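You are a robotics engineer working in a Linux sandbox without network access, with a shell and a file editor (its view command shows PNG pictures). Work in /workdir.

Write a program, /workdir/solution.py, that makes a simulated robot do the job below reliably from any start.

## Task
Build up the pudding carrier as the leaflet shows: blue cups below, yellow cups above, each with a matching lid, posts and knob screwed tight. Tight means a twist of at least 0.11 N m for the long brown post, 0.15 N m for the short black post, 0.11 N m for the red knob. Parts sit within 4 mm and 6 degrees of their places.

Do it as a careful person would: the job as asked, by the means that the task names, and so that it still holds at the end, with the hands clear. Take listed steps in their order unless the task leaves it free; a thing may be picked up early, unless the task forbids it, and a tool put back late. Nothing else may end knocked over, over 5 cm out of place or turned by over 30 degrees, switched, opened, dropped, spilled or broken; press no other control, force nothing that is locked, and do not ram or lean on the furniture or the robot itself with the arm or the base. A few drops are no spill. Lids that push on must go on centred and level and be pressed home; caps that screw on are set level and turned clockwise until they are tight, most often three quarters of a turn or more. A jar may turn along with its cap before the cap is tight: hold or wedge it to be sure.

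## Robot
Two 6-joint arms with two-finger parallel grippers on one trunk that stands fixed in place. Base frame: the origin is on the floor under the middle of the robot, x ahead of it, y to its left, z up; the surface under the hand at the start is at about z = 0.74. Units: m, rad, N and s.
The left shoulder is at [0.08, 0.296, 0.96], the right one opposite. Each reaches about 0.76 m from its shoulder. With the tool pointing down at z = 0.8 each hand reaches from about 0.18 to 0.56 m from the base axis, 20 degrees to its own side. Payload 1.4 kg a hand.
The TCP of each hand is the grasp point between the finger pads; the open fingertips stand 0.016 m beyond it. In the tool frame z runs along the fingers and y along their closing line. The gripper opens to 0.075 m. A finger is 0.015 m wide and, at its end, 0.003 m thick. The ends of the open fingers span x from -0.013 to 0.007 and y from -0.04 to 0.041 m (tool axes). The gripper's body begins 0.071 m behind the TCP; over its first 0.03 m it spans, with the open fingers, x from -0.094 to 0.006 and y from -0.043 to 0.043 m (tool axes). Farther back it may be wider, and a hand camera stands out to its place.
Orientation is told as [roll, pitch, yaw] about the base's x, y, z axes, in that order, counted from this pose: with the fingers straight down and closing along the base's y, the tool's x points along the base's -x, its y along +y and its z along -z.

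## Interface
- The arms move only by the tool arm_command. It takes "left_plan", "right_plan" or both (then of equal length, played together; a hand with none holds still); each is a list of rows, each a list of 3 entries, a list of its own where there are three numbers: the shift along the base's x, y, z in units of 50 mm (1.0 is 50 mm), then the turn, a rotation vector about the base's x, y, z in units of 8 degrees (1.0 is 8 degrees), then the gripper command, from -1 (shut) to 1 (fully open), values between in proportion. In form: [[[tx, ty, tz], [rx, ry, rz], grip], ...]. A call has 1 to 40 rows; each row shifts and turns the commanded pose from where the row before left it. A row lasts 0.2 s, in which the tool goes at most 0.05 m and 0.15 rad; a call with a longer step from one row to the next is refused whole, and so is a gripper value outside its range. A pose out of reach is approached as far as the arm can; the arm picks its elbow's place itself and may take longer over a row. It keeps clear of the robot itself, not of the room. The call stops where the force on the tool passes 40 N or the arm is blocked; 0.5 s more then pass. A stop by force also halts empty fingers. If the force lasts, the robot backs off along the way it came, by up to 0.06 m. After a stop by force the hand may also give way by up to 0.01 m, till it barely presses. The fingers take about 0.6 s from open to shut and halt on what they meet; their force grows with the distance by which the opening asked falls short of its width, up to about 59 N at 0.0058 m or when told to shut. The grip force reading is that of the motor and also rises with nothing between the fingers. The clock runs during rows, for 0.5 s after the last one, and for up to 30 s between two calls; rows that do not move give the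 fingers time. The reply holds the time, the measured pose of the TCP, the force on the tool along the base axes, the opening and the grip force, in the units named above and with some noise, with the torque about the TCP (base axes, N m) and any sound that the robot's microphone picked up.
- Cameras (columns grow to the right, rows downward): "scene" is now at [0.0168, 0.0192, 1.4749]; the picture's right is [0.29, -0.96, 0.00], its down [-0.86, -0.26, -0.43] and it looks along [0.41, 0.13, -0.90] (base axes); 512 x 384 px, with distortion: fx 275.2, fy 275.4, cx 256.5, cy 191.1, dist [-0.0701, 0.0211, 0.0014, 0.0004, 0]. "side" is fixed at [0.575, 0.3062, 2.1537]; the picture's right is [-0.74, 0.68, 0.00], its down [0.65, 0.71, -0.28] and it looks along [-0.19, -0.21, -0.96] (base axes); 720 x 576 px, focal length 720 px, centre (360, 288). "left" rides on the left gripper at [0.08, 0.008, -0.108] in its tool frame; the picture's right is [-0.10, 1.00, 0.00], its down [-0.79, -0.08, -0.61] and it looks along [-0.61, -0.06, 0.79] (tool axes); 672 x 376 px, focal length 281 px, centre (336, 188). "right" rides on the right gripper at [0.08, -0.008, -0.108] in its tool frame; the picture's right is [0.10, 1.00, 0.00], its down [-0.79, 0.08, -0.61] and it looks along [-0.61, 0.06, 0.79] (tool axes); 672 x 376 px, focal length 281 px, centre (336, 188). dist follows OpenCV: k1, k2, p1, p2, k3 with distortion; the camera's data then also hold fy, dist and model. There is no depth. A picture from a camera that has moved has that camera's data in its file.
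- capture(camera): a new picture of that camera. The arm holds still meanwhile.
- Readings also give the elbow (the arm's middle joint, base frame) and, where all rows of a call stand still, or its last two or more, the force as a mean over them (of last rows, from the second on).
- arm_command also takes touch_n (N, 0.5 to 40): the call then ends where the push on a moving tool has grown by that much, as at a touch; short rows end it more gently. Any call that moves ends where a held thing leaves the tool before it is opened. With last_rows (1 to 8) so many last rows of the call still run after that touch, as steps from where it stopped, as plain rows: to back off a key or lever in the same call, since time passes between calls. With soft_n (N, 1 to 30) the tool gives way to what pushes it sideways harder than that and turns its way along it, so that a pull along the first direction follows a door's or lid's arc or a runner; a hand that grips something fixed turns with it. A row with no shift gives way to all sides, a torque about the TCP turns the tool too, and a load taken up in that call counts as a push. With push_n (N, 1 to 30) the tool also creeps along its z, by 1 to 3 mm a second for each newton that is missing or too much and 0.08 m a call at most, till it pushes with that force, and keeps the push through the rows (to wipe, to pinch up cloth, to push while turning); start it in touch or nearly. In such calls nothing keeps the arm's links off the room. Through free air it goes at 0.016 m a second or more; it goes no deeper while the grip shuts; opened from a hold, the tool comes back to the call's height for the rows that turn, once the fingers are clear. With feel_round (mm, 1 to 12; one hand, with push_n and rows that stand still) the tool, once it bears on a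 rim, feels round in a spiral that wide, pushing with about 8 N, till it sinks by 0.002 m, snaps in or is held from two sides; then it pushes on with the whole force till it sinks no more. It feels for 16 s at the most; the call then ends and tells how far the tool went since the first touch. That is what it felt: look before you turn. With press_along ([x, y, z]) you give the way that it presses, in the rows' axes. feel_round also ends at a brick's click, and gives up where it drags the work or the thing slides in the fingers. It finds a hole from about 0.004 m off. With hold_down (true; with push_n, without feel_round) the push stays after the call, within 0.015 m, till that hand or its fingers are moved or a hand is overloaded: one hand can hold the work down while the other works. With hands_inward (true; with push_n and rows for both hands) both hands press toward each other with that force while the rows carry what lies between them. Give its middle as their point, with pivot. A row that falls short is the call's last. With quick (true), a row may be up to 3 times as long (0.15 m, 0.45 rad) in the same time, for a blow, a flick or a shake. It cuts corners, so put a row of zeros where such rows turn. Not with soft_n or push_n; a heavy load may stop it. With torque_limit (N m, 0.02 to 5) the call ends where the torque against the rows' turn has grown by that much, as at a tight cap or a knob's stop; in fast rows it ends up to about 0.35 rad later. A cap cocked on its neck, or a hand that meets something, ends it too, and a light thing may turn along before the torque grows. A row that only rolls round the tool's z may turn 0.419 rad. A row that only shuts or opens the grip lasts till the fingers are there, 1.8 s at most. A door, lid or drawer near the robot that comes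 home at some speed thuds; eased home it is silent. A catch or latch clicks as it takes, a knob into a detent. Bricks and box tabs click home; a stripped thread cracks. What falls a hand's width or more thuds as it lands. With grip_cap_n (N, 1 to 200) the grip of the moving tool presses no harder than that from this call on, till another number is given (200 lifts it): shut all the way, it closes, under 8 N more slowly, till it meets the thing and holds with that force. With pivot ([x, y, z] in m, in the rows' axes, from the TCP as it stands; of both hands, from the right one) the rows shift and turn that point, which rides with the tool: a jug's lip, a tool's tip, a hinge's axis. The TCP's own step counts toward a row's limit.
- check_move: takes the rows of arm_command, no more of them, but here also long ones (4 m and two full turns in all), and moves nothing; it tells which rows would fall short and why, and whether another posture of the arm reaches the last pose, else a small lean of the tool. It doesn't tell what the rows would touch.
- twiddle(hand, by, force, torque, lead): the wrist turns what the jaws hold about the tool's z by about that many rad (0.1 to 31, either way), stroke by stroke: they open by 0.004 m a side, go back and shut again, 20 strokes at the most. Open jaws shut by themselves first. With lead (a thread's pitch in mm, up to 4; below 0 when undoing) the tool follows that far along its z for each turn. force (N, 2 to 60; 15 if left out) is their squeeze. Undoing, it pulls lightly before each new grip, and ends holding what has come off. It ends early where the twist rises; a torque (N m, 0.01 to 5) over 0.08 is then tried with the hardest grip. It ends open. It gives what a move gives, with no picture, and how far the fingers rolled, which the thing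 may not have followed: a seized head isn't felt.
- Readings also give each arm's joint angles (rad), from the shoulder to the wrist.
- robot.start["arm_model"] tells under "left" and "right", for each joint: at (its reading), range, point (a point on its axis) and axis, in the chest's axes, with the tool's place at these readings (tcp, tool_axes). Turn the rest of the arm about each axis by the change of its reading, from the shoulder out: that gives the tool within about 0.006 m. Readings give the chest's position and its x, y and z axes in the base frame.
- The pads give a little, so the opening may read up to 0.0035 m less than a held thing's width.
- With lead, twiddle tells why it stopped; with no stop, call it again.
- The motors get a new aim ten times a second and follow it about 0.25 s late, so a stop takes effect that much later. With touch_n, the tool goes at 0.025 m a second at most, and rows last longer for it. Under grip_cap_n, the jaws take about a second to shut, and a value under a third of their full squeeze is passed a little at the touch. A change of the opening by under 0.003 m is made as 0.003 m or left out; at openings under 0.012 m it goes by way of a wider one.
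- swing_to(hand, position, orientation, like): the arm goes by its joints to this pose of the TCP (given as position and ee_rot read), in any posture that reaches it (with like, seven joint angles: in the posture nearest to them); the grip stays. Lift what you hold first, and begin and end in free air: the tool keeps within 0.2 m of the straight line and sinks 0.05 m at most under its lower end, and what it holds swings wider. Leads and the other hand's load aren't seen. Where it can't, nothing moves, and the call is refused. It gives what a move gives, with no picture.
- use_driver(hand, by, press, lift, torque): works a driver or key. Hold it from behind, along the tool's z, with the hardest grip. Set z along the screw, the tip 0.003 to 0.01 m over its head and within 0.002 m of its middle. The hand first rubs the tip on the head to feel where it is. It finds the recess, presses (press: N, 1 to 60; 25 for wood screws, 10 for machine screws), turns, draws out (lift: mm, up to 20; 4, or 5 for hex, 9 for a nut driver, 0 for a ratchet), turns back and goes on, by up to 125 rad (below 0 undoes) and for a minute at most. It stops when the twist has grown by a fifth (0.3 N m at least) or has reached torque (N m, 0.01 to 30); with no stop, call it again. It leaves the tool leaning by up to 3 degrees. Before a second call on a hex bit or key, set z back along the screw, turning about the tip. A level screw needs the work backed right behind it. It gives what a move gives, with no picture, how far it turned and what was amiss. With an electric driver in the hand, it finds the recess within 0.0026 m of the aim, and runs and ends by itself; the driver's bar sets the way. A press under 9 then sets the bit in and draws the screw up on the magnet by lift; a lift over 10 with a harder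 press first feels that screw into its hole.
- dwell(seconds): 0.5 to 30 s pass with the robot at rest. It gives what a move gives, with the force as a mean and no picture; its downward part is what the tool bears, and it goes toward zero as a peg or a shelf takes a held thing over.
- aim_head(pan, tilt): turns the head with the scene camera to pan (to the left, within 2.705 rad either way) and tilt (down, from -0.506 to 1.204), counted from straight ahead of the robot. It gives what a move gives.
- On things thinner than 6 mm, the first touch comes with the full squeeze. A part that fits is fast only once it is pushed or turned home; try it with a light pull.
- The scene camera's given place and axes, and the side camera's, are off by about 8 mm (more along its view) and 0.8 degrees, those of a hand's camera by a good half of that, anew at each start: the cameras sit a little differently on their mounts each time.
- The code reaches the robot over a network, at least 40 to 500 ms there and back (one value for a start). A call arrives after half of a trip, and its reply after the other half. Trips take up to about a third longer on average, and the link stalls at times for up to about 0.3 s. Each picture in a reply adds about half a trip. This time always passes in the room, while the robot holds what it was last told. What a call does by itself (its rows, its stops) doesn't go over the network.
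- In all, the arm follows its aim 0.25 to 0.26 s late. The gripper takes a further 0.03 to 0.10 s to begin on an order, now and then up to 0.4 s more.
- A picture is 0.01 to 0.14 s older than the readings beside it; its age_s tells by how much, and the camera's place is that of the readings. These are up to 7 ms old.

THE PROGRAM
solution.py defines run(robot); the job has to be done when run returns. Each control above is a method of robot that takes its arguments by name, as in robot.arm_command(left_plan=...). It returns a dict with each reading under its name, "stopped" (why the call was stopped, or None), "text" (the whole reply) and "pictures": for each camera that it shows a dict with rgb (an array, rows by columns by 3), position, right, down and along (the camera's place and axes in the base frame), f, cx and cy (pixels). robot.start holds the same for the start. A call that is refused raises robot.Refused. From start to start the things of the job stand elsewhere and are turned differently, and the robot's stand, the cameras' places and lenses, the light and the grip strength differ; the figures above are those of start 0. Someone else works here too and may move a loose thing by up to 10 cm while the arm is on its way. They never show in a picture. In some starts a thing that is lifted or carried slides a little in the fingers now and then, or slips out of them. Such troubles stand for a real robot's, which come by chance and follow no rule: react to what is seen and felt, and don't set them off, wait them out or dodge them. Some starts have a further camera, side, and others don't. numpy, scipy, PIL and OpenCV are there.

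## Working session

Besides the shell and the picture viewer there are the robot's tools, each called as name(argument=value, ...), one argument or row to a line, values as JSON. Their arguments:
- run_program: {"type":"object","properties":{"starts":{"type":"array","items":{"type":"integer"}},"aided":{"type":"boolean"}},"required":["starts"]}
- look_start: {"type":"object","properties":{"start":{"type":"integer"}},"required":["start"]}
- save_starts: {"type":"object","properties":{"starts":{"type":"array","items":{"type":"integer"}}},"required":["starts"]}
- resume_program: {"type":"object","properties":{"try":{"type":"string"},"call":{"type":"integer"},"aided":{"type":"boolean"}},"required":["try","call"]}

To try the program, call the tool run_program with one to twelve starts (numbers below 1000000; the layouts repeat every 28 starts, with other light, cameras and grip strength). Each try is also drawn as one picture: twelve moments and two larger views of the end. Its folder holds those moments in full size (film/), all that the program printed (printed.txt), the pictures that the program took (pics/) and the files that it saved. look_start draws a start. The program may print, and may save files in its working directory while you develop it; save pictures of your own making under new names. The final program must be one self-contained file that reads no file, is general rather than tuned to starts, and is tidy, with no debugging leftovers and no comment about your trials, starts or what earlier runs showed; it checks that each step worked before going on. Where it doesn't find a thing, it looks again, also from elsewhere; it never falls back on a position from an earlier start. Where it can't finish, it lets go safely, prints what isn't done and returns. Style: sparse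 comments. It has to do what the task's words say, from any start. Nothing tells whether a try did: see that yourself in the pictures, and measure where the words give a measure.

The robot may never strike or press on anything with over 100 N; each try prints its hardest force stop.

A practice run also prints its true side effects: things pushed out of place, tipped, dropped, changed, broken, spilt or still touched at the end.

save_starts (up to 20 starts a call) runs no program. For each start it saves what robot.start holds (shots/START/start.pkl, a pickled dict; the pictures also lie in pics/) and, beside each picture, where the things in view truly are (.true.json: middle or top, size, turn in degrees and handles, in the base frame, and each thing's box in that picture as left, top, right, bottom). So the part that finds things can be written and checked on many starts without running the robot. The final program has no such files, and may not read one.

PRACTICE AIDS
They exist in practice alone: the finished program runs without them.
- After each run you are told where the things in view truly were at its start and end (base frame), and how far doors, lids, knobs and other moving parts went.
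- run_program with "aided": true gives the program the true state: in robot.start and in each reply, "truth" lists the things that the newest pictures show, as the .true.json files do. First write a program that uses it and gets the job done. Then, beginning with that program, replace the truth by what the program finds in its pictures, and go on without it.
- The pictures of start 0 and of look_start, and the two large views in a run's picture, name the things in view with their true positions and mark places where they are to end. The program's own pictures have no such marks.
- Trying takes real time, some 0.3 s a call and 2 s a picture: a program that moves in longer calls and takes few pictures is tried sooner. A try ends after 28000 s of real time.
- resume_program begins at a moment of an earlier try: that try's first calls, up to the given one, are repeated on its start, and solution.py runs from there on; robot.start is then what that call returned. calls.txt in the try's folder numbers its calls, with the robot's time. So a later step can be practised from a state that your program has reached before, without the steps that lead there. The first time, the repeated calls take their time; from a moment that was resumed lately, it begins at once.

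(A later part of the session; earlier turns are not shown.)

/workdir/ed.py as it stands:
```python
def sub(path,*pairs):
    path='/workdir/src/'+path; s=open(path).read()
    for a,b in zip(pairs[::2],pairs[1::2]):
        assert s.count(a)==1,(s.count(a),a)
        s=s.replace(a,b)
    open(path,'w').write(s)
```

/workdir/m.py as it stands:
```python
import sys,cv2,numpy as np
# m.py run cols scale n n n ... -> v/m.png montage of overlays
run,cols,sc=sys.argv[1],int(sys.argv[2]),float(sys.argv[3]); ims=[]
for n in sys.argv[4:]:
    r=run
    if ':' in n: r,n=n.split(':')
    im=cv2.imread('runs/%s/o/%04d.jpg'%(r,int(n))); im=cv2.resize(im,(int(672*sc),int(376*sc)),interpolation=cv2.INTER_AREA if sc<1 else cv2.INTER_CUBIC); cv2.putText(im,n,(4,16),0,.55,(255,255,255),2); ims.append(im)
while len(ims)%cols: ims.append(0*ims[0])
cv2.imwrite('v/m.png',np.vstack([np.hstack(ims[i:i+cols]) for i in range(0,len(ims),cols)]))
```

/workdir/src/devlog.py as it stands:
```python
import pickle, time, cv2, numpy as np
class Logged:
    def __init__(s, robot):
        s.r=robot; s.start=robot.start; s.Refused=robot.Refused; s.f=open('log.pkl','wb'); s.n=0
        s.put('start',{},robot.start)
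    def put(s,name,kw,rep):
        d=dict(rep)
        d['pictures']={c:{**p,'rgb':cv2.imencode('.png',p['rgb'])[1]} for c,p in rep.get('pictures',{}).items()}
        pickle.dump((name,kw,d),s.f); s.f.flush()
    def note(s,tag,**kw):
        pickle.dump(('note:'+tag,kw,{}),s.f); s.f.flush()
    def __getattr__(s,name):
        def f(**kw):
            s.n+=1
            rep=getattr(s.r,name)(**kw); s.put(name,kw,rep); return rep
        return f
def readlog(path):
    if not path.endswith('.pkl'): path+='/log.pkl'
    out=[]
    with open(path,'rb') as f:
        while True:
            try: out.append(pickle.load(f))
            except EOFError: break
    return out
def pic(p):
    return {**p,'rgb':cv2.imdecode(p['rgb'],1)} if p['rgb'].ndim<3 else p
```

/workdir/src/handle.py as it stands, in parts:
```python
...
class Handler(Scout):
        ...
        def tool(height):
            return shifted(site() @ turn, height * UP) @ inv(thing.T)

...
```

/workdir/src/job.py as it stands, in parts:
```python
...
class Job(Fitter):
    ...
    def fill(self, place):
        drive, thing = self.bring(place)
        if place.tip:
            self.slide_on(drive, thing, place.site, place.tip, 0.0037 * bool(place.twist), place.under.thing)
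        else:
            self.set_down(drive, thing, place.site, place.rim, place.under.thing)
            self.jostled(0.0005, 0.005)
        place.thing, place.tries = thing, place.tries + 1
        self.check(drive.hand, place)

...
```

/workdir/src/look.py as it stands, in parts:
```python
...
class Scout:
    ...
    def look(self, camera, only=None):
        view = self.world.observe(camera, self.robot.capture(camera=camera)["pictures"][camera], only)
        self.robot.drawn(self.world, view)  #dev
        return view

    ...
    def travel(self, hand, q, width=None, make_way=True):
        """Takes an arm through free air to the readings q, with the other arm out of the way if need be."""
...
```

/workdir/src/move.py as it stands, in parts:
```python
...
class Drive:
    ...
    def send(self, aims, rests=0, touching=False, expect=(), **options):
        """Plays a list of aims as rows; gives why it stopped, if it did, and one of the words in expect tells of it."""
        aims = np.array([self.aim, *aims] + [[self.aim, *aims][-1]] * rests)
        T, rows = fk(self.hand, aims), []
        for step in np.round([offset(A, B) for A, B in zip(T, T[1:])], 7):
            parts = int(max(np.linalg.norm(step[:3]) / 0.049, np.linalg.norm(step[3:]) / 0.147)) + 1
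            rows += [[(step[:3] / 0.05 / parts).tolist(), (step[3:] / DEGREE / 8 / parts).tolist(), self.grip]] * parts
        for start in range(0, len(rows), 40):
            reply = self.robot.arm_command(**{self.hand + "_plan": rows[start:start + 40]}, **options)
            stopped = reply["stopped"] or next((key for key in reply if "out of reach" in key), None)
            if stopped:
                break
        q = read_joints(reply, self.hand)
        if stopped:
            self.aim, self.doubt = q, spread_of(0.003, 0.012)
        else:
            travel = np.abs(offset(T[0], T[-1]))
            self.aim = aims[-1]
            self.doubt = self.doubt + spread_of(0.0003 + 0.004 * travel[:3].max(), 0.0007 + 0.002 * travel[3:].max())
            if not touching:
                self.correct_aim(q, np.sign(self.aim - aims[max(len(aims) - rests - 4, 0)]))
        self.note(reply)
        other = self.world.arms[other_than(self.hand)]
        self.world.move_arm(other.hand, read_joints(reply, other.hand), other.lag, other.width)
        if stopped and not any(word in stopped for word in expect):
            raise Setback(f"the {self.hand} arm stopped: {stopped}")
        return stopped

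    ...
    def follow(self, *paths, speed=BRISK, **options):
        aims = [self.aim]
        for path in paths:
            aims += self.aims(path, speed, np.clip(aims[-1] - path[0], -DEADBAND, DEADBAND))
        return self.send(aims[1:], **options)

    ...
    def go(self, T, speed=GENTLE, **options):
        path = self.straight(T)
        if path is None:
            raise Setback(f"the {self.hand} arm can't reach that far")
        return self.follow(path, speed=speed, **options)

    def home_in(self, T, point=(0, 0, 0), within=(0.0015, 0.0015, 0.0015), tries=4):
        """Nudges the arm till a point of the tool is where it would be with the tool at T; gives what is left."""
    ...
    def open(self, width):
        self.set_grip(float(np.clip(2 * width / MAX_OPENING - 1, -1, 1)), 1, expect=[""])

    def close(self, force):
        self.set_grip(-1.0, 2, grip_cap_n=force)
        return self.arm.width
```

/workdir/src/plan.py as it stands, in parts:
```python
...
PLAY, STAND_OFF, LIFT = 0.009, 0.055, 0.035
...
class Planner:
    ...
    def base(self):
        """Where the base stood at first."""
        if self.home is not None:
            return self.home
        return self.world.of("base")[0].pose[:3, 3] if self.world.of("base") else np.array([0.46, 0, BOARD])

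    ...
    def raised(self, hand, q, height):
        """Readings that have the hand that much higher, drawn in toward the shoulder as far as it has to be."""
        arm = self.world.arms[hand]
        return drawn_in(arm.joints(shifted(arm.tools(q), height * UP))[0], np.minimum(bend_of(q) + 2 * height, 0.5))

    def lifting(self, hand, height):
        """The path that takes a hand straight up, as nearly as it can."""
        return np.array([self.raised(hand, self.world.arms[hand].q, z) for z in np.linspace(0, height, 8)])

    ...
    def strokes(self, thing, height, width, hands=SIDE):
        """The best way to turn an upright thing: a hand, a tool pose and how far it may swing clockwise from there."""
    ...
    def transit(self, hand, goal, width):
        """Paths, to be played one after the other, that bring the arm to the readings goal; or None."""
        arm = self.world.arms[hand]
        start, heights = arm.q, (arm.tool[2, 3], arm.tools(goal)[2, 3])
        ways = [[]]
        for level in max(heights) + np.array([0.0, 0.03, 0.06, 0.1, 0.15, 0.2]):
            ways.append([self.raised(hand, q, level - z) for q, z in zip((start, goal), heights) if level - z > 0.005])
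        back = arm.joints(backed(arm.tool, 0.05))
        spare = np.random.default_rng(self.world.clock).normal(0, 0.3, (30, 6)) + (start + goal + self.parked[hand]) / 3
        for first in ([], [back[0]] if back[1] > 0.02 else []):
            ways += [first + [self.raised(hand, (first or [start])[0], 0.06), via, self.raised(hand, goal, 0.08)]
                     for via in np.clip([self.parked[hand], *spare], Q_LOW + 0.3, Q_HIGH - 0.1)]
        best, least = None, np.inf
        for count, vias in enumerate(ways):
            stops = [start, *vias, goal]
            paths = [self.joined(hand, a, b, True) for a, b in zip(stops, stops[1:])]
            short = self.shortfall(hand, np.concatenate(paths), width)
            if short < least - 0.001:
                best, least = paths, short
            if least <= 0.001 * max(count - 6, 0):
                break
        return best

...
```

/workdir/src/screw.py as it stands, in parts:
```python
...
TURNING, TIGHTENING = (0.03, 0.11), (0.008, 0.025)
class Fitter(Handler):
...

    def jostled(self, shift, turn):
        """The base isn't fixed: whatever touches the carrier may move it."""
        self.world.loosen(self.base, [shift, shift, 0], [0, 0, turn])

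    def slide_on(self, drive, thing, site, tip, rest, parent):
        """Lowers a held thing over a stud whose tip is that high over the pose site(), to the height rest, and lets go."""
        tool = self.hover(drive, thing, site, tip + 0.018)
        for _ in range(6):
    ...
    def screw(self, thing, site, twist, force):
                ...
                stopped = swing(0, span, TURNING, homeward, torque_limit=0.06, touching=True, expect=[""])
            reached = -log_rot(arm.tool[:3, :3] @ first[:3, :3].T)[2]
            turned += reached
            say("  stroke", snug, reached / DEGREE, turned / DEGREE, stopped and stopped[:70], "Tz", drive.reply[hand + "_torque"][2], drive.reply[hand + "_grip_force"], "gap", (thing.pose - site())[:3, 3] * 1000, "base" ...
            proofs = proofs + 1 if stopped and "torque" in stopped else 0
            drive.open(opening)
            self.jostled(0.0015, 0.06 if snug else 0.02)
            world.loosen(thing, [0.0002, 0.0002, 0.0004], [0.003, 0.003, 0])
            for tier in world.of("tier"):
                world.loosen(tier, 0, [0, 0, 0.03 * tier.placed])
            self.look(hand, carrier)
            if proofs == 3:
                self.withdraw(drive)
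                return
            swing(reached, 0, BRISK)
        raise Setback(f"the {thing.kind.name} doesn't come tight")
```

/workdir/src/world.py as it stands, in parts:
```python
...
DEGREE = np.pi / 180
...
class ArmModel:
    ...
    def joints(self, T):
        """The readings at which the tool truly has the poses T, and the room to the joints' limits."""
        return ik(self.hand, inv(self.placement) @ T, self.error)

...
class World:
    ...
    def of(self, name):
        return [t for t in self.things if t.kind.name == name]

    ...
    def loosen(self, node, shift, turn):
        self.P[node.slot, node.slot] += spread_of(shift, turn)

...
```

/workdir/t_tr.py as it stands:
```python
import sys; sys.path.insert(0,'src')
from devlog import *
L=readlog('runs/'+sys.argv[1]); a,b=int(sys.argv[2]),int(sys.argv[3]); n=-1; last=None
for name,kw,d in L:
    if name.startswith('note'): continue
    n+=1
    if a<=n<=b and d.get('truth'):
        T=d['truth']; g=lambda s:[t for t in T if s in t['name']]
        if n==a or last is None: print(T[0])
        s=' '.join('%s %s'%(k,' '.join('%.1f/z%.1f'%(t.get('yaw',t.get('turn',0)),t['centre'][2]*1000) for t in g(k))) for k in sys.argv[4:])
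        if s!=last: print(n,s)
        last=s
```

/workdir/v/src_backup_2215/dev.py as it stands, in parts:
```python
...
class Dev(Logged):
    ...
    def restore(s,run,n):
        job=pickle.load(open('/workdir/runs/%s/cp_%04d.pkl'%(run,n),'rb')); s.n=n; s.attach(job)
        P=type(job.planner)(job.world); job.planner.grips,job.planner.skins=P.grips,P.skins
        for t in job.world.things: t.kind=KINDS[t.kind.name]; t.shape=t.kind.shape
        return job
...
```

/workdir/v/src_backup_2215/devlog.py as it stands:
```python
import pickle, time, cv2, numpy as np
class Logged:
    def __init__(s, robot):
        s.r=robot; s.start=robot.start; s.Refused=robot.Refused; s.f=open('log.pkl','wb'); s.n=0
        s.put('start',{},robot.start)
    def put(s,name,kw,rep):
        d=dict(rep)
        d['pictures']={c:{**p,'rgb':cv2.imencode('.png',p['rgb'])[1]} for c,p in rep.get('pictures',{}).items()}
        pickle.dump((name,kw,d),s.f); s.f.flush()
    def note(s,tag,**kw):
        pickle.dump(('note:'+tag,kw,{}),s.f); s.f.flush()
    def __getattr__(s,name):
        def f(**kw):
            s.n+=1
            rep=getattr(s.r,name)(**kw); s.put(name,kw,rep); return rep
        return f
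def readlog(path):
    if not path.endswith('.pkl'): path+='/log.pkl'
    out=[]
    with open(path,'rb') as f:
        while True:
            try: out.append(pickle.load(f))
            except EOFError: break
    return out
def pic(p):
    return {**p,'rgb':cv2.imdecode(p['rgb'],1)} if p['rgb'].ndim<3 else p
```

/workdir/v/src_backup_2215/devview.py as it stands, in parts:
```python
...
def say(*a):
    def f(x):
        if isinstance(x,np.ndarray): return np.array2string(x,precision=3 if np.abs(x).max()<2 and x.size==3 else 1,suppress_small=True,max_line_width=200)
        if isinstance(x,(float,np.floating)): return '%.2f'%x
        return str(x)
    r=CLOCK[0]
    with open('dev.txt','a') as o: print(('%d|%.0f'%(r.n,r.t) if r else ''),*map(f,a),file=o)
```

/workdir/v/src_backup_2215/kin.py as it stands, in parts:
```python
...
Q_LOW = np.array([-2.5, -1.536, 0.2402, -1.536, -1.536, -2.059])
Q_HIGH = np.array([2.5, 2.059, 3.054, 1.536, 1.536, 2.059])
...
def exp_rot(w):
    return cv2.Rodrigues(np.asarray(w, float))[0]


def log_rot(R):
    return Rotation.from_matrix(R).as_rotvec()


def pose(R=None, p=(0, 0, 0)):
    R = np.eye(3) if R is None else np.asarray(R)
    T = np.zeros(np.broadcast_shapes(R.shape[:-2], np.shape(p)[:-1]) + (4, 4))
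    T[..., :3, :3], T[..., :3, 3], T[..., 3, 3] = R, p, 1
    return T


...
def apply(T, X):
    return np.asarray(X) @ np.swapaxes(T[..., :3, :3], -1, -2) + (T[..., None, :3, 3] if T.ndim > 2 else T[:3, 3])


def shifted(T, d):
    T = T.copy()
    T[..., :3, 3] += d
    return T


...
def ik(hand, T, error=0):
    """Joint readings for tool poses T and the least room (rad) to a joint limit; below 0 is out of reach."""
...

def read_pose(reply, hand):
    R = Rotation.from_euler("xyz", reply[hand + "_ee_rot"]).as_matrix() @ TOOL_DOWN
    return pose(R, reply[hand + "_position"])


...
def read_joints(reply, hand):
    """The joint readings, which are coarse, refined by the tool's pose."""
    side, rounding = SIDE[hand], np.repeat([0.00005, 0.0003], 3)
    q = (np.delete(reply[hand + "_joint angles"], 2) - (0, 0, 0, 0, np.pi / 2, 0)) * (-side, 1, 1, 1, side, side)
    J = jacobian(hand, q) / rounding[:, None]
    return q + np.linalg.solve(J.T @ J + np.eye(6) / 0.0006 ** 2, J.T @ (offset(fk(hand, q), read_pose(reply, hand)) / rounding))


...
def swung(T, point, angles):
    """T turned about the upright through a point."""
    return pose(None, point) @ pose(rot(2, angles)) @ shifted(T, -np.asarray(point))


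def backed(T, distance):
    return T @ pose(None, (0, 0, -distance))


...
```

```bash
cd /workdir; cat > t_or.py <<'E'
import sys; sys.path.insert(0,'src')
from kin import *; from devlog import *
np.set_printoptions(precision=3,suppress=True,linewidth=200)
for run,ns in (('017_start0',(57,186,197,200)),('017_start18',(55,58)),('017_start15',(58,180))):
    L=[x for x in readlog('runs/'+run) if not x[0].startswith('note')]
    for n in ns:
        name,kw,d=L[n]; h=[k for k in kw if 'plan' in k][0][:-5]; prev=next(x[2] for x in L[n-1::-1] if h+'_position' in x[2])
        T=read_pose(prev,h); print(run,n,h,len(kw[h+'_plan']),[(k,d[k]) for k in d if 'reach' in k], d['text'][:0])
        print('  from',T[:3,3],read_joints(prev,h)); print('  to  ',read_pose(d,h)[:3,3],read_joints(d,h),'dt',round(d['time_s']-prev['time_s'],1))
        out=[]
        for r in kw[h+'_plan']:
            T=pose(exp_rot(np.radians(8)*np.array(r[1]))@T[:3,:3],T[:3,3]+.05*np.array(r[0])); out.append(T)
        k=np.argmin([np.linalg.norm(T[:3,3]-read_pose(d,h)[:3,3]) for T in out]); 
        for T in out[k:k+1]+out[-1:]: print('    row',k,T[:3,3],*ik(h,T),'cam',apply(T,(.08,0,-.108)))
E
python3 t_or.py; grep -l -i "crack" runs/017*/calls.txt; python3 - <<'E'
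import sys; sys.path.insert(0,'/workdir/src')
from devlog import *
for r in ('017_start2','017_start15'):
    L=[x for x in readlog('/workdir/runs/'+r) if not x[0].startswith('note')]
    ks={}
    for n,(a,b,d) in enumerate(L):
        for k in d:
            if k not in L[0][2] : ks.setdefault(k,[]).append((n,str(d[k])[:60]))
    for k,v in ks.items(): print(r,k,len(v),v[:4])
E
```

```text
017_start0 57 left 14 [('left hand out of reach, approached as far as the arm can', 'row 7 (row 7: joint 4 at its end (1 is at the shoulder); short by 0.012 m and 0.035 rad)')] 
  from [0.258 0.361 1.012] [ 0.246 -0.091  1.784  1.437  0.002 -0.244]
  to   [0.357 0.156 1.008] [-0.348  0.36   1.29   1.525  0.009  0.956] dt 2.1
    row 6 [0.361 0.142 1.007] [-0.374  0.406  1.23   1.552  0.003  1.019] -0.016113849490217103 cam [0.302 0.092 1.117]
    row 6 [0.378 0.103 0.882] [-0.444  0.544  1.528  1.124 -0.003  1.205] 0.41224165953433545 cam [0.325 0.045 0.992]
017_start0 186 left 16 [('left hand out of reach, approached as far as the arm can', 'row 5 (row 5: joint 4 at its end (1 is at the shoulder); short by 0.025 m and 0.0 rad)')] 
  from [0.403 0.06  0.84 ] [-0.613  0.901  1.095  1.197 -0.005 -0.041]
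  to   [0.38  0.076 0.956] [-0.612  0.732  0.932  1.525 -0.005 -0.043] dt 2.6
    row 3 [0.381 0.077 0.951] [-0.611  0.744  0.93   1.525 -0.005 -0.044] 0.011120343881106054 cam [0.323 0.122 1.064]
    row 3 [0.254 0.361 1.004] [ 0.253 -0.08   1.811  1.43  -0.    -0.251] 0.10571480996962812 cam [0.176 0.362 1.113]
017_start0 197 right 32 [('right hand out of reach, approached as far as the arm can', 'row 13 (row 13: joint 4 at its end (1 is at the shoulder); short by 0.004 m and 0.07 rad)')] 
  from [ 0.23  -0.009  0.815] [ 0.928  0.595  1.747  0.903  0.018 -0.945]
  to   [ 0.248 -0.013  0.97 ] [ 0.959  0.565  1.162  1.526  0.016 -0.183] dt 3.8
    row 12 [ 0.248 -0.014  0.965] [ 0.969  0.583  1.16   1.53   0.005 -0.125] 0.006406097754018125 cam [ 0.204 -0.062  1.082]
    row 12 [0.329 0.079 0.807] [1.047 0.998 1.038 1.203 0.005 1.536] 0.3332090533568073 cam [0.402 0.046 0.915]
017_start0 200 right 3 [('right hand out of reach, approached as far as the arm can', 'row 1 (row 1: joint 4 at its end (1 is at the shoulder); short by 0.007 m and 0.017 rad)')] 
  from [ 0.248 -0.013  0.97 ] [ 0.959  0.566  1.161  1.527  0.016 -0.183]
  to   [ 0.249 -0.013  0.971] [ 0.958  0.566  1.157  1.528  0.015 -0.182] dt 1.5
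    row 0 [ 0.249 -0.013  0.978] [ 0.959  0.584  1.105  1.577  0.016 -0.183] -0.04054731314485527 cam [ 0.201 -0.058  1.095]
    row 0 [ 0.249 -0.013  1.003] [ 0.958  0.608  0.968  1.69   0.016 -0.181] -0.15400520975479215 cam [ 0.201 -0.059  1.12 ]
017_start18 55 left 19 [('left hand out of reach, approached as far as the arm can', 'row 3 (row 3: joint 4 at its end (1 is at the shoulder); short by 0.017 m and 0.0 rad)')] 
  from [0.353 0.111 0.822] [-0.721  0.938  1.244  1.344  0.177 -0.517]
  to   [0.35  0.113 0.89 ] [-0.721  0.822  1.169  1.52   0.179 -0.523] dt 1.6
    row 1 [0.354 0.112 0.885] [-0.716  0.856  1.136  1.532  0.18  -0.521] 0.0039011339859682526 cam [0.35  0.142 1.016]
    row 1 [0.473 0.063 0.836] [-0.55   0.489  2.328 -0.798  0.065 -0.076] 0.7255662567144348 cam [0.36  0.132 0.811]
017_start18 58 left 3 [('left hand out of reach, approached as far as the arm can', 'row 1 (row 1: joint 4 at its end (1 is at the shoulder); short by 0.01 m and 0.0 rad)')] 
  from [0.351 0.113 0.891] [-0.719  0.821  1.169  1.519  0.178 -0.524]
  to   [0.351 0.114 0.895] [-0.718  0.81   1.168  1.526  0.177 -0.525] dt 1.2
    row 0 [0.352 0.113 0.907] [-0.718  0.799  1.134  1.56   0.178 -0.525] -0.024211630028170505 cam [0.346 0.145 1.037]
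    row 0 [0.352 0.114 0.932] [-0.716  0.786  1.058  1.649  0.179 -0.527] -0.11301894719583339 cam [0.346 0.146 1.062]
017_start15 58 left 30 [('left hand out of reach, approached as far as the arm can', 'row 3 (row 3: joint 4 at its end (1 is at the shoulder); short by 0.011 m and 0.0 rad)')] 
  from [0.395 0.009 0.866] [-1.085  1.11   1.115  1.344  1.005 -1.058]
  to   [0.398 0.012 0.949] [-1.078  0.962  1.051  1.528  1.008 -1.079] dt 2.0
    row 1 [0.4   0.011 0.948] [-1.076  0.969  1.046  1.525  1.017 -1.074] 0.011278989593775268 cam [ 0.356 -0.024  1.07 ]
    row 1 [0.429 0.047 0.902] [-0.509  0.792  1.033  1.312 -0.002  1.193] 0.22432136165443728 cam [ 0.366 -0.003  1.01 ]
017_start15 180 left 20 [('left hand out of reach, approached as far as the arm can', 'row 15 (row 15: joint 4 at its end (1 is at the shoulder); short by 0.003 m and 0.0 rad)')] 
  from [0.452 0.095 0.838] [-0.424  0.891  1.105  1.131  0.004  0.632]
  to   [0.26  0.36  1.032] [ 0.24  -0.059  1.678  1.526 -0.001 -0.242] dt 5.2
    row 14 [0.258 0.362 1.025] [ 0.238 -0.056  1.703  1.514  0.016 -0.244] 0.02203705910496878 cam [0.18  0.361 1.135]
    row 14 [0.256 0.362 1.004] [ 0.239 -0.094  1.821  1.411  0.016 -0.245] 0.12484637090369133 cam [0.176 0.36  1.112]
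017_start2 left joints allow a turn about the tool's z of 437 [(1, '[1.92, -2.443]'), (5, '[2.094, -1.92]'), (7, '[1.92, -2.269]'), (9, '[2.094, -2.094]')]
017_start2 right joints allow a turn about the tool's z of 140 [(2, '[2.443, -1.92]'), (20, '[1.92, -2.094]'), (22, '[2.269, -1.92]'), (24, '[2.094, -2.094]')]
017_start2 taken 239 [(4, ''), (6, ''), (8, ''), (10, '')]
017_start2 left_mean force 166 [(32, '[-1.47, 1.95, -0.04]'), (38, '[0.02, -0.21, -0.87]'), (53, '[0.5, -0.74, 0.59]'), (57, '[1.18, -0.52, 0.75]')]
017_start2 right_mean force 166 [(32, '[0.31, 0.65, -1.33]'), (38, '[0.41, 0.59, -1.43]'), (53, '[0.83, 0.71, -0.91]'), (57, '[0.6, 0.09, -0.87]')]
017_start2 stopped in row 11 (left hand) 2 [(145, 'the torque grew by the amount asked; the commanded pose is n'), (613, 'the torque grew by the amount asked; the commanded pose is n')]
017_start2 stopped in row 3 (left hand) 2 [(152, 'the torque grew by the amount asked; the commanded pose is n'), (807, 'the torque grew by the amount asked; the commanded pose is n')]
017_start2 stopped in row 5 (left hand) 3 [(159, 'the torque grew by the amount asked; the commanded pose is n'), (194, 'the held thing left the tool; the commanded pose is now the '), (649, 'the torque grew by the amount asked; the commanded pose is n')]
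017_start2 stopped in row 9 (left hand) 1 [(543, 'the torque grew by the amount asked; the commanded pose is n')]
017_start2 stopped in row 15 (left hand) 1 [(635, 'the torque grew by the amount asked; the commanded pose is n')]
017_start2 stopped in row 16 (left hand) 1 [(642, 'the torque grew by the amount asked; the commanded pose is n')]
017_start2 stopped in row 6 (left hand) 1 [(787, 'the torque grew by the amount asked; the commanded pose is n')]
017_start2 stopped in row 2 (left hand) 1 [(801, 'the torque grew by the amount asked; the commanded pose is n')]
017_start2 stopped in row 4 (left hand) 1 [(813, 'the torque grew by the amount asked; the commanded pose is n')]
017_start15 left joints allow a turn about the tool's z of 531 [(1, '[1.92, -2.443]'), (5, '[2.094, -1.92]'), (7, '[2.094, -2.094]'), (9, '[2.269, -2.094]')]
017_start15 right joints allow a turn about the tool's z of 60 [(2, '[2.443, -1.92]'), (22, '[1.745, -2.443]'), (24, '[2.094, -2.094]'), (26, '[1.92, -2.443]')]
017_start15 taken 301 [(4, ''), (6, ''), (8, ''), (10, '')]
017_start15 left_mean force 121 [(36, '[-1.19, 0.61, 0.56]'), (42, '[-2.19, 0.01, 0.45]'), (55, '[0.03, -1.3, 0.83]'), (60, '[-1.69, 0.96, -0.19]')]
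017_start15 right_mean force 121 [(36, '[1.6, -1.35, 0.71]'), (42, '[1.53, -1.16, 0.79]'), (55, '[1.08, -0.85, 0.37]'), (60, '[0.85, -0.64, 0.17]')]
017_start15 left hand out of reach, approached as far as the arm can 2 [(58, 'row 3 (row 3: joint 4 at its end (1 is at the shoulder); sho'), (180, 'row 15 (row 15: joint 4 at its end (1 is at the shoulder); s')]
017_start15 stopped in row 16 (left hand) 1 [(127, 'the torque grew by the amount asked; the commanded pose is n')]
017_start15 stopped in row 3 (left hand) 3 [(141, 'the torque grew by the amount asked; the commanded pose is n'), (148, 'the torque grew by the amount asked; the commanded pose is n'), (154, 'the torque grew by the amount asked; the commanded pose is n')]
```

```bash
cd /workdir; grep -n "tier\|set yellow" runs/017_start15/dev.txt | cut -c1-170 | awk 'NR<6 || NR%6==0'; python3 - <<'E'
import sys; sys.path.insert(0,'/workdir/src')
from devlog import *
for r,a,b in (('017_start15',335,900),('017_start2',345,520)):
    L=[x for x in readlog('/workdir/runs/'+r) if not x[0].startswith('note')]; last=None; c=0
    for n,(_,_,d) in enumerate(L):
        if a<n<b and d.get('truth'):
            s=[(t['name'][:8],t['centre'],t['tilt']) for t in d['truth'] if ('tier' in t['name'] or 'yellow pud' in t['name']) and .84<t['centre'][2]<.868]
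            if s!=last and c<14: print(r,n,s); c+=1
            last=s
E
python3 m.py 017_start15 2 1 341 361 363 382
```

```text
15:65|128   stroke False 149.98 149.98 None Tz 0.06 14.50 gap [0.3 0.3 2.5] base [-0.4 -0.1] -0.14 tier []
16:72|148   stroke False 149.64 299.61 None Tz 0.08 13.80 gap [0.4 0.3 2.2] base [-0.4 -0.1] -0.15 tier []
17:79|169   stroke False 149.56 449.17 None Tz 0.05 13.50 gap [0.411 0.38  1.779] base [-0.2  0.3] -0.12 tier []
18:86|191   stroke False 149.12 598.29 None Tz 0.08 13.40 gap [0.431 0.407 1.482] base [-0.2  0.2] -0.16 tier []
19:93|211   stroke False 149.29 747.58 None Tz 0.06 13.50 gap [0.429 0.404 1.082] base [-0.3  1. ] -0.83 tier []
20:100|232   stroke False 149.00 896.58 None Tz 0.06 13.20 gap [0.443 0.416 0.449] base [-0.5  1. ] -1.24 tier []
26:141|333   stroke False 1.70 1454.37 stopped in row 3 (left hand): the torque grew by the amount asked; the Tz -0.09 14.50 gap [ 0.562  0.42  -1.435] base [-0.5  1.7] -
113:343|621   set yellow cup True 0.67 [ 1.1 -1.6  1.   0. ] [ 0.553 -0.807 -1.599]
172:459|800   set yellow cup True 0.85 [ 0.  -3.3  2.8  0. ] [-0.2 -0.  -3.3]
232:569|972   set yellow cup True 0.84 [ 0.5 -3.4  2.6  0. ] [ 0.3 -0.2 -3.5]
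292:695|1162   set yellow cup True 0.82 [ 1.7 -3.3  2.6  0. ] [ 0.1  1.7 -3.4]
352:807|1333   set yellow cup True 0.83 [ 0.4 -3.5  2.7  0. ] [-0.6  0.  -3.5]
017_start15 336 [('upper ti', [0.429, 0.052, 0.85], 5), ('yellow p', [0.456, 0.006, 0.86], 5)]
017_start15 340 [('upper ti', [0.429, 0.052, 0.85], 4), ('yellow p', [0.455, 0.099, 0.865], 5), ('yellow p', [0.456, 0.007, 0.86], 4)]
017_start15 341 [('upper ti', [0.429, 0.053, 0.85], 3), ('yellow p', [0.455, 0.1, 0.862], 3), ('yellow p', [0.457, 0.008, 0.862], 3)]
017_start15 354 [('upper ti', [0.429, 0.053, 0.85], 3), ('yellow p', [0.454, 0.1, 0.862], 3), ('yellow p', [0.457, 0.008, 0.863], 3)]
017_start15 356 [('upper ti', [0.429, 0.053, 0.85], 3), ('yellow p', [0.455, 0.1, 0.862], 3), ('yellow p', [0.457, 0.008, 0.862], 3)]
017_start15 358 [('upper ti', [0.429, 0.053, 0.849], 0), ('yellow p', [0.376, 0.052, 0.864], 3), ('yellow p', [0.453, 0.1, 0.863], 0), ('yellow p', [0.456, 0.008, 0.863], 0)]
017_start15 359 [('upper ti', [0.429, 0.053, 0.849], 0), ('yellow p', [0.376, 0.051, 0.863], 0), ('yellow p', [0.453, 0.1, 0.863], 0), ('yellow p', [0.456, 0.008, 0.863], 0)]
017_start15 369 [('upper ti', [0.429, 0.052, 0.849], 0), ('yellow p', [0.375, 0.052, 0.863], 0), ('yellow p', [0.453, 0.1, 0.863], 0), ('yellow p', [0.456, 0.008, 0.863], 0)]
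017_start15 370 [('upper ti', [0.429, 0.053, 0.85], 3), ('yellow p', [0.455, 0.1, 0.862], 3), ('yellow p', [0.457, 0.008, 0.862], 3)]
017_start15 379 [('upper ti', [0.429, 0.053, 0.849], 1), ('yellow p', [0.375, 0.05, 0.865], 3), ('yellow p', [0.454, 0.1, 0.863], 1), ('yellow p', [0.456, 0.008, 0.863], 1)]
017_start15 380 [('upper ti', [0.429, 0.053, 0.849], 0), ('yellow p', [0.374, 0.05, 0.863], 0), ('yellow p', [0.453, 0.1, 0.863], 0), ('yellow p', [0.456, 0.008, 0.863], 0)]
017_start15 392 [('upper ti', [0.429, 0.053, 0.85], 3), ('yellow p', [0.455, 0.1, 0.862], 3), ('yellow p', [0.457, 0.008, 0.862], 3)]
017_start15 398 [('upper ti', [0.429, 0.053, 0.849], 0), ('yellow p', [0.375, 0.051, 0.864], 3), ('yellow p', [0.454, 0.1, 0.863], 0), ('yellow p', [0.456, 0.008, 0.863], 0)]
017_start15 399 [('upper ti', [0.429, 0.053, 0.849], 0), ('yellow p', [0.375, 0.051, 0.863], 0), ('yellow p', [0.454, 0.1, 0.863], 0), ('yellow p', [0.456, 0.008, 0.863], 0)]
017_start2 346 []
017_start2 349 [('upper ti', [0.527, 0.001, 0.862], 1)]
017_start2 350 [('upper ti', [0.528, 0.002, 0.849], 0)]
017_start2 352 [('upper ti', [0.528, 0.001, 0.849], 0)]
017_start2 373 [('upper ti', [0.528, 0.001, 0.849], 1), ('yellow p', [0.555, 0.046, 0.863], 1)]
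017_start2 374 [('upper ti', [0.528, 0.001, 0.85], 3), ('yellow p', [0.555, 0.047, 0.861], 3)]
017_start2 383 [('upper ti', [0.528, 0.001, 0.85], 4), ('yellow p', [0.555, 0.047, 0.861], 4)]
017_start2 384 [('upper ti', [0.528, 0.001, 0.85], 4), ('yellow p', [0.555, 0.047, 0.86], 4)]
017_start2 388 [('upper ti', [0.528, 0.001, 0.85], 2), ('yellow p', [0.555, 0.046, 0.862], 2)]
017_start2 389 [('upper ti', [0.528, 0.001, 0.85], 3), ('yellow p', [0.555, 0.047, 0.861], 3)]
017_start2 390 [('upper ti', [0.528, 0.002, 0.85], 3), ('yellow p', [0.556, 0.047, 0.861], 3)]
017_start2 392 [('upper ti', [0.528, 0.001, 0.85], 3), ('yellow p', [0.554, -0.044, 0.864], 3), ('yellow p', [0.556, 0.046, 0.862], 3)]
017_start2 393 [('upper ti', [0.528, 0.001, 0.85], 4), ('yellow p', [0.555, -0.044, 0.862], 4), ('yellow p', [0.556, 0.046, 0.862], 4)]
017_start2 413 [('upper ti', [0.528, 0.001, 0.849], 1), ('yellow p', [0.475, 0.0, 0.865], 5), ('yellow p', [0.554, -0.044, 0.863], 1), ('yellow p', [0.555, 0.046, 0.863], 1)][ WARN:0@0.006] global loadsave.cpp:275 findDecoder imread_('runs/017_start15/o/0341.jpg'): can't open/read file: check file path/integrity
Traceback (most recent call last):
  File "/workdir/m.py", line 7, in <module>
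    im=cv2.imread('runs/%s/o/%04d.jpg'%(r,int(n))); im=cv2.resize(im,(int(672*sc),int(376*sc)),interpolation=cv2.INTER_AREA if sc<1 else cv2.INTER_CUBIC); cv2.putText(im,n,(4,16),0,.55,(255,255,255),2); ims.append(im)
                                                       ~~~~~~~~~~^^^^^^^^^^^^^^^^^^^^^^^^^^^^^^^^^^^^^^^^^^^^^^^^^^^^^^^^^^^^^^^^^^^^^^^^^^^^^^^^^^^^^^^^
cv2.error: OpenCV(4.12.0) /io/opencv/modules/imgproc/src/resize.cpp:4208: error: (-215:Assertion failed) !ssize.empty() in function 'resize'
```

View /workdir/v/m.png

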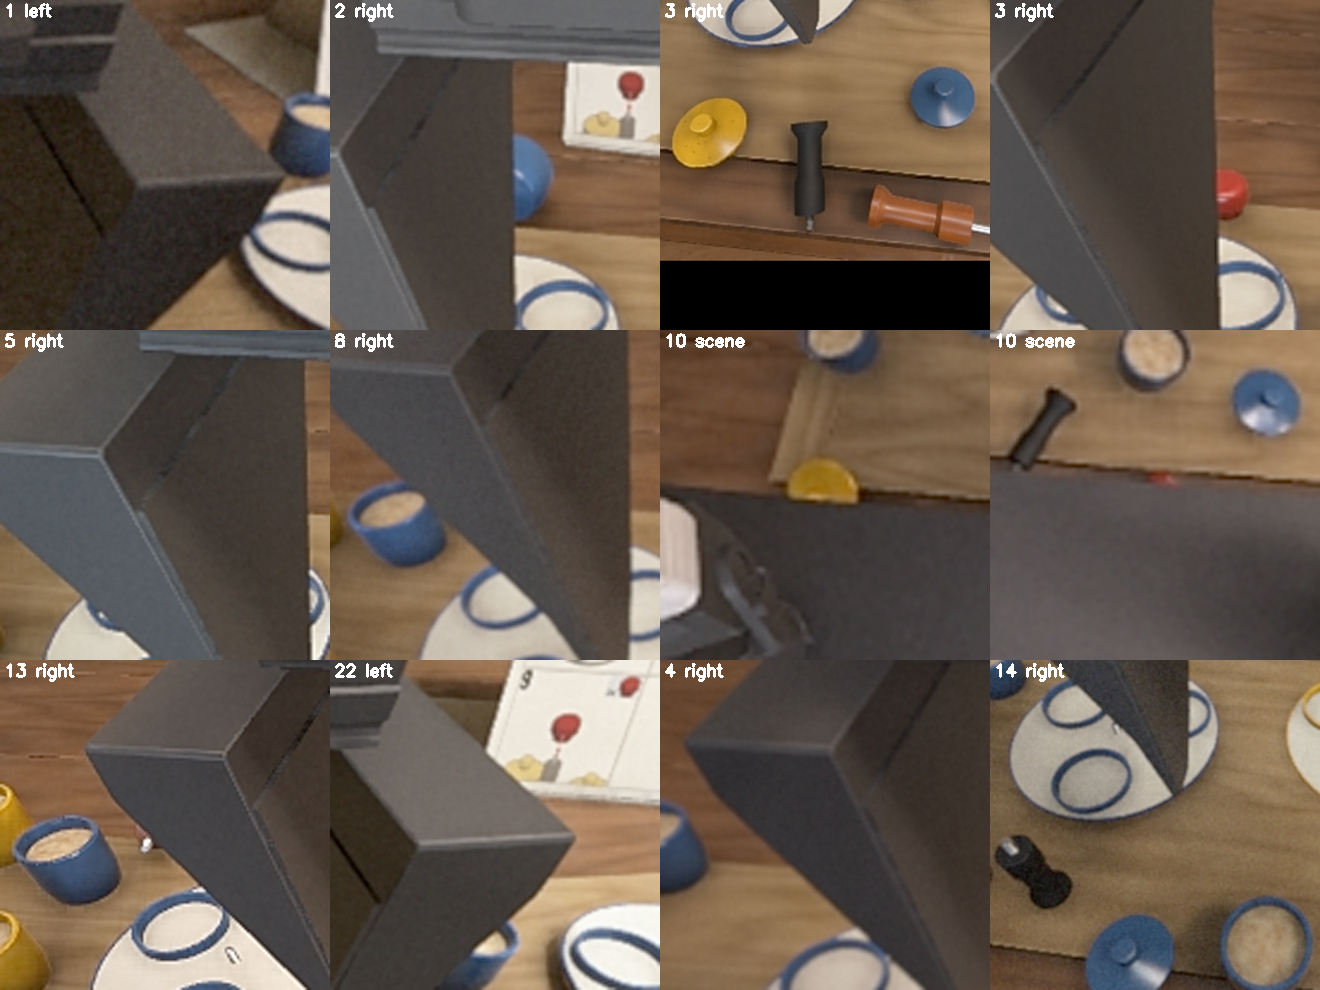

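```bash
cd /workdir; python3 - <<'E'
from ed import sub
sub('kin.py','''def read_pose(''','''def within_limits(q, room):
    return np.clip(q, Q_LOW + room, Q_HIGH - room)


def read_pose(''')
sub('move.py','''aims = np.array([self.aim, *aims] + [[self.aim, *aims][-1]] * rests)''','''aims = [self.aim, *(within_limits(aim, 0.012) for aim in aims)]
        aims = np.array(aims + aims[-1:] * rests)''')
sub('plan.py','''        return np.array([self.raised(hand, self.world.arms[hand].q, z) for z in np.linspace(0, height, 8)])''',
'''        return within_limits([self.raised(hand, self.world.arms[hand].q, z) for z in np.linspace(0, height, 8)], 0.02)''',
'''            stops = [start, *vias, goal]''','''            stops = [start, *(within_limits(via, 0.08) for via in vias), goal]''')
sub('screw.py','''        self.world.loosen(self.base, [shift, shift, 0], [0, 0, turn])
''','''        self.world.loosen(self.base, [shift, shift, 0], [0, 0, turn])
        for tier in self.world.of("tier"):
            if tier.placed:
                self.world.loosen(tier, [0.0002, 0.0002, 0.0005], [tip, tip, turn])
''','''    def jostled(self, shift, turn):
        """The base isn't fixed: whatever touches the carrier may move it."""''','''    def jostled(self, shift, turn, tip=0.005):
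        """The base isn't fixed, and the tier tips on its stud: whatever touches the carrier may move them."""''',
'''            for tier in world.of("tier"):
                world.loosen(tier, 0, [0, 0, 0.03 * tier.placed])
''','')
sub('job.py','self.jostled(0.0005, 0.005)','self.jostled(0.0005, 0.005, 0.05)')
E
ls runs/017_start15/cp* runs/017_start2/cp* | xargs -n1 basename | tr '\n' ' '
cat > solution.py <<'E'
import sys; sys.path.insert(0,'/workdir/src')
from job import *
from dev import *
def curve(J,robot,thing,force,back,fwd,step):
    low,high,width=thing.kind.bands[0]
    hand,first,span=J.planner.strokes(thing,(low+high)/2,width)
    drive,arm=J.drives[hand],J.world.arms[hand]
    first=shifted(first,-thing.pose[:3,3]); carrier=[t for t in J.world.things if t.placed or t is J.base]
    at=lambda a: shifted(swung(first,(0,0,0),-np.asarray(a)*DEGREE),thing.pose[:3,3])
    a0=back+10
    J.travel(hand,arm.joints(backed(at(a0),STAND_OFF))[0],width+.014); J.look(hand); drive.go(at(a0)); J.look(hand); drive.home_in(at(a0))
    drive.close(force)
    def log(a):
        J.jostled(.001,.03); J.look(hand,carrier); r=drive.reply
        say('%5.1f hand %5.1f Tz %5.2f'%(a,-log_rot(arm.tool[:3,:3]@first[:3,:3].T)[2]/DEGREE,r[hand+'_torque'][2]),r.get(hand+'_mean torque',''),'lag6 %.1f'%(arm.lag[5]*1000),'F',r[hand+'_grip_force'],[t['yaw'] for k in ('long','tier','short','knob') for t in robot.truth if k in t['name']],'base %.1f'%(np.arctan2(J.base.pose[1,0],J.base.pose[0,0])/DEGREE),[k for k in r if 'sound' in k or 'heard' in k])
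    a=a0
    for b in list(np.arange(a0-8,9,-8))+list(np.arange(10+step,a0+fwd,step)):
        drive.follow(arm.joints(at(np.linspace(a,b,5)))[0],speed=TIGHTENING,touching=True,rests=2,expect=[""]); a=b; log(a)
    drive.open(width+.014); log(a)
def run(robot):
    robot=Dev(robot); J=robot.restore('017_start15',157)
    try: curve(J,robot,J.places[0].thing,50,32,24,2)
    except Exception: say(traceback.format_exc()); print(traceback.format_exc())
E
```

```text
cp_0034.pkl cp_0057.pkl cp_0157.pkl cp_0179.pkl cp_0201.pkl cp_0222.pkl cp_0239.pkl cp_0262.pkl cp_0281.pkl cp_0307.pkl cp_0326.pkl cp_0343.pkl cp_0030.pkl cp_0055.pkl cp_0162.pkl cp_0183.pkl cp_0221.pkl cp_0265.pkl cp_0286.pkl cp_0306.pkl cp_0328.pkl cp_0353.pkl cp_0376.pkl cp_0395.pkl cp_0416.pkl cp_0437.pkl cp_0458.pkl cp_0476.pkl cp_0519.pkl cp_0652.pkl cp_0670.pkl cp_0816.pkl 
```

resume_program(
  try="017_start15",
  call=157,
  aided=true,
)

```text
start 15: the program ran to its end; ended at 427 s after 69 calls; force stops 0; side effects: none; picture: runs/018_start15/film.png
truly, at the start (base frame, m): upper tier middle [0.469, -0.185, 0.764], turned -90.0 degrees; blue pudding cup middle [0.526, 0.193, 0.775], turned -170.0 degrees; blue cup lid middle [0.341, 0.38, 0.767], turned 117.0 degrees; blue pudding cup middle [0.446, 0.285, 0.775], turned -155.0 degrees; blue cup lid middle [0.264, 0.144, 0.767], turned -29.0 degrees; blue pudding cup middle [0.391, -0.326, 0.775], turned 13.0 degrees; blue cup lid middle [0.309, -0.187, 0.767], turned -90.0 degrees; yellow pudding cup middle [0.563, 0.12, 0.775], turned 94.0 degrees; yellow cup lid middle [0.309, 0.287, 0.767], turned -90.0 degrees; yellow pudding cup middle [0.563, 0.356, 0.775], turned -20.0 degrees; yellow cup lid middle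 [0.251, 0.404, 0.767], turned 49.0 degrees; yellow pudding cup middle [0.409, 0.2, 0.775], turned -90.0 degrees; yellow cup lid middle [0.24, -0.262, 0.763], turned -81.0 degrees; long brown post middle [0.58, 0.234, 0.764], turned -76.0 degrees; short black post middle [0.289, 0.05, 0.792], turned -90.0 degrees; red knob middle [0.277, -0.046, 0.767], turned -143.0 degrees
truly, at the end (base frame, m): upper tier middle [0.469, -0.185, 0.764], turned -90.0 degrees; blue pudding cup middle [0.526, 0.193, 0.775], turned -170.0 degrees; blue cup lid middle [0.341, 0.38, 0.767], turned 117.0 degrees; blue pudding cup middle [0.446, 0.285, 0.775], turned -155.0 degrees; blue cup lid middle [0.264, 0.144, 0.767], turned -29.0 degrees; blue pudding cup middle [0.391, -0.326, 0.775], turned 13.0 degrees; blue cup lid middle [0.309, -0.187, 0.767], turned -90.0 degrees; yellow pudding cup middle [0.563, 0.12, 0.775], turned 94.0 degrees; yellow cup lid middle [0.309, 0.287, 0.767], turned -90.0 degrees; yellow pudding cup middle [0.563, 0.356, 0.775], turned -20.0 degrees; yellow cup lid middle [0.251, 0.404, 0.767], turned 49.0 degrees; yellow pudding cup middle [0.409, 0.2, 0.775], turned -90.0 degrees; yellow cup lid middle [0.238, -0.262, 0.762], turned -81.0 degrees; long brown post middle [0.427, 0.054, 0.819], turned 126.0 degrees; short black post middle [0.289, 0.05, 0.792], turned -90.0 degrees; red knob middle [0.277, -0.046, 0.767], turned -143.0 degrees
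```

```bash
cd /workdir; cat runs/018_start15/dev.txt | cut -c1-150;  grep "stroke" runs/017_start15/dev.txt | tail -7 | cut -c1-140; python3 t_tr.py 017_start15 110 160 "long brown" | tail -12
```

```text
164|361  34.0 hand  35.9 Tz -0.28  lag6 33.4 F 47.20 [146.0, -90.0, -90.0, -143.0] base -0.9 []
166|364  26.0 hand  27.1 Tz -0.19  lag6 21.1 F 47.50 [155.0, -90.0, -90.0, -143.0] base -0.7 []
168|368  18.0 hand  18.7 Tz -0.08  lag6 14.0 F 47.90 [163.0, -90.0, -90.0, -143.0] base -0.6 []
170|371  10.0 hand  10.4 Tz -0.06  lag6 9.9 F 47.90 [171.0, -90.0, -90.0, -143.0] base -0.6 []
172|373  12.0 hand  11.7 Tz  0.06  lag6 -11.1 F 47.70 [170.0, -90.0, -90.0, -143.0] base -0.6 []
174|375  14.0 hand  13.9 Tz  0.09  lag6 -8.8 F 47.80 [168.0, -90.0, -90.0, -143.0] base -0.7 []
176|377  16.0 hand  15.5 Tz  0.10  lag6 -13.6 F 47.80 [167.0, -90.0, -90.0, -143.0] base -0.7 []
178|379  18.0 hand  17.5 Tz  0.10  lag6 -13.8 F 47.50 [165.0, -90.0, -90.0, -143.0] base -0.7 []
180|381  20.0 hand  19.3 Tz  0.16  lag6 -16.0 F 47.70 [163.0, -90.0, -90.0, -143.0] base -0.7 []
182|383  22.0 hand  21.0 Tz  0.11  lag6 -21.7 F 48.70 [161.0, -90.0, -90.0, -143.0] base -0.7 []
184|385  24.0 hand  23.1 Tz  0.16  lag6 -20.0 F 47.60 [159.0, -90.0, -90.0, -143.0] base -0.7 []
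186|387  26.0 hand  25.1 Tz  0.12  lag6 -19.7 F 46.90 [157.0, -90.0, -90.0, -143.0] base -0.7 []
188|389  28.0 hand  27.1 Tz  0.16  lag6 -20.1 F 47.50 [156.0, -90.0, -90.0, -143.0] base -0.7 []
190|391  30.0 hand  28.8 Tz  0.15  lag6 -24.0 F 48.00 [154.0, -90.0, -90.0, -143.0] base -0.7 []
192|393  32.0 hand  30.7 Tz  0.21  lag6 -25.8 F 47.90 [152.0, -90.0, -90.0, -143.0] base -0.9 []
194|395  34.0 hand  32.9 Tz  0.18  lag6 -22.8 F 48.10 [150.0, -90.0, -90.0, -143.0] base -1.0 []
196|397  36.0 hand  34.3 Tz  0.18  lag6 -32.4 F 47.60 [149.0, -90.0, -90.0, -143.0] base -1.0 []
198|399  38.0 hand  36.7 Tz  0.22  lag6 -26.0 F 48.00 [147.0, -90.0, -90.0, -143.0] base -1.1 []
200|401  40.0 hand  38.5 Tz  0.26  lag6 -28.5 F 48.20 [145.0, -90.0, -90.0, -143.0] base -1.2 []
202|403  42.0 hand  40.5 Tz  0.22  lag6 -28.6 F 47.50 [143.0, -90.0, -90.0, -143.0] base -1.4 []
204|405  44.0 hand  42.6 Tz  0.24  lag6 -26.5 F 48.10 [141.0, -90.0, -90.0, -143.0] base -1.4 []
206|407  46.0 hand  44.4 Tz  0.26  lag6 -29.8 F 48.20 [140.0, -90.0, -90.0, -143.0] base -1.5 []
208|409  48.0 hand  45.8 Tz  0.33  lag6 -40.0 F 47.70 [139.0, -90.0, -90.0, -143.0] base -2.0 []
210|411  50.0 hand  48.3 Tz  0.25  lag6 -32.2 F 47.40 [137.0, -90.0, -90.0, -143.0] base -4.0 []
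212|413  52.0 hand  50.0 Tz  0.33  lag6 -37.0 F 47.20 [136.0, -90.0, -90.0, -143.0] base -5.3 []
214|415  54.0 hand  51.8 Tz  0.32  lag6 -40.1 F 47.40 [135.0, -90.0, -90.0, -143.0] base -6.5 []
216|417  56.0 hand  53.5 Tz  0.37  lag6 -45.9 F 47.10 [134.0, -90.0, -90.0, -143.0] base -7.7 []
218|419  58.0 hand  55.6 Tz  0.35  lag6 -43.9 F 47.60 [132.0, -90.0, -90.0, -143.0] base -9.4 []
220|421  60.0 hand  58.5 Tz  0.29  lag6 -30.7 F 47.00 [129.0, -90.0, -90.0, -143.0] base -12.0 []
222|423  62.0 hand  59.9 Tz  0.31  lag6 -37.8 F 47.60 [128.0, -90.0, -90.0, -143.0] base -13.4 []
224|425  64.0 hand  61.8 Tz  0.35  lag6 -40.0 F 47.80 [126.0, -90.0, -90.0, -143.0] base -15.1 []
226|427  64.0 hand  63.6 Tz  0.06  lag6 -13.8 F 0.00 [126.0, -90.0, -90.0, -143.0] base -15.1 []
113|274   stroke False 148.91 1194.44 None Tz 0.08 14.20 gap [ 0.491  0.44  -0.255] base [-0.1  1.5] -1.21 tier []
120|295   stroke False 149.17 1343.61 None Tz 0.10 14.30 gap [ 0.487  0.466 -0.601] base [-0.5  1.2] -1.30 tier []
127|311   stroke False 88.32 1431.93 stopped in row 16 (left hand): the torque grew by the amount asked; th Tz -0.04 13.10 gap [ 0.5    0.47
134|326   stroke True 20.73 1452.67 None Tz 0.29 32.60 gap [ 0.541  0.483 -1.257] base [-0.4  1.9] -1.24 tier []
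141|333   stroke False 1.70 1454.37 stopped in row 3 (left hand): the torque grew by the amount asked; the Tz -0.09 14.50 gap [ 0.562  0.42 
148|340   stroke True 0.14 1454.51 stopped in row 3 (left hand): the torque grew by the amount asked; the Tz -0.06 31.50 gap [ 0.602  0.463 
154|346   stroke True -0.41 1454.10 stopped in row 3 (left hand): the torque grew by the amount asked; the Tz -0.06 32.30 gap [ 0.61  0.51 -
{'name': 'upper tier', 'centre': [0.469, -0.185, 0.764], 'size': [0.176, 0.176, 0.02], 'yaw': -90.0, 'tilt': 0, 'foot_top_z': [0.754, 0.774]}
110 long brown 179.0/z820.0
113 long brown 32.0/z820.0
120 long brown -118.0/z819.0
127 long brown 155.0/z819.0
134 long brown 140.0/z819.0
```

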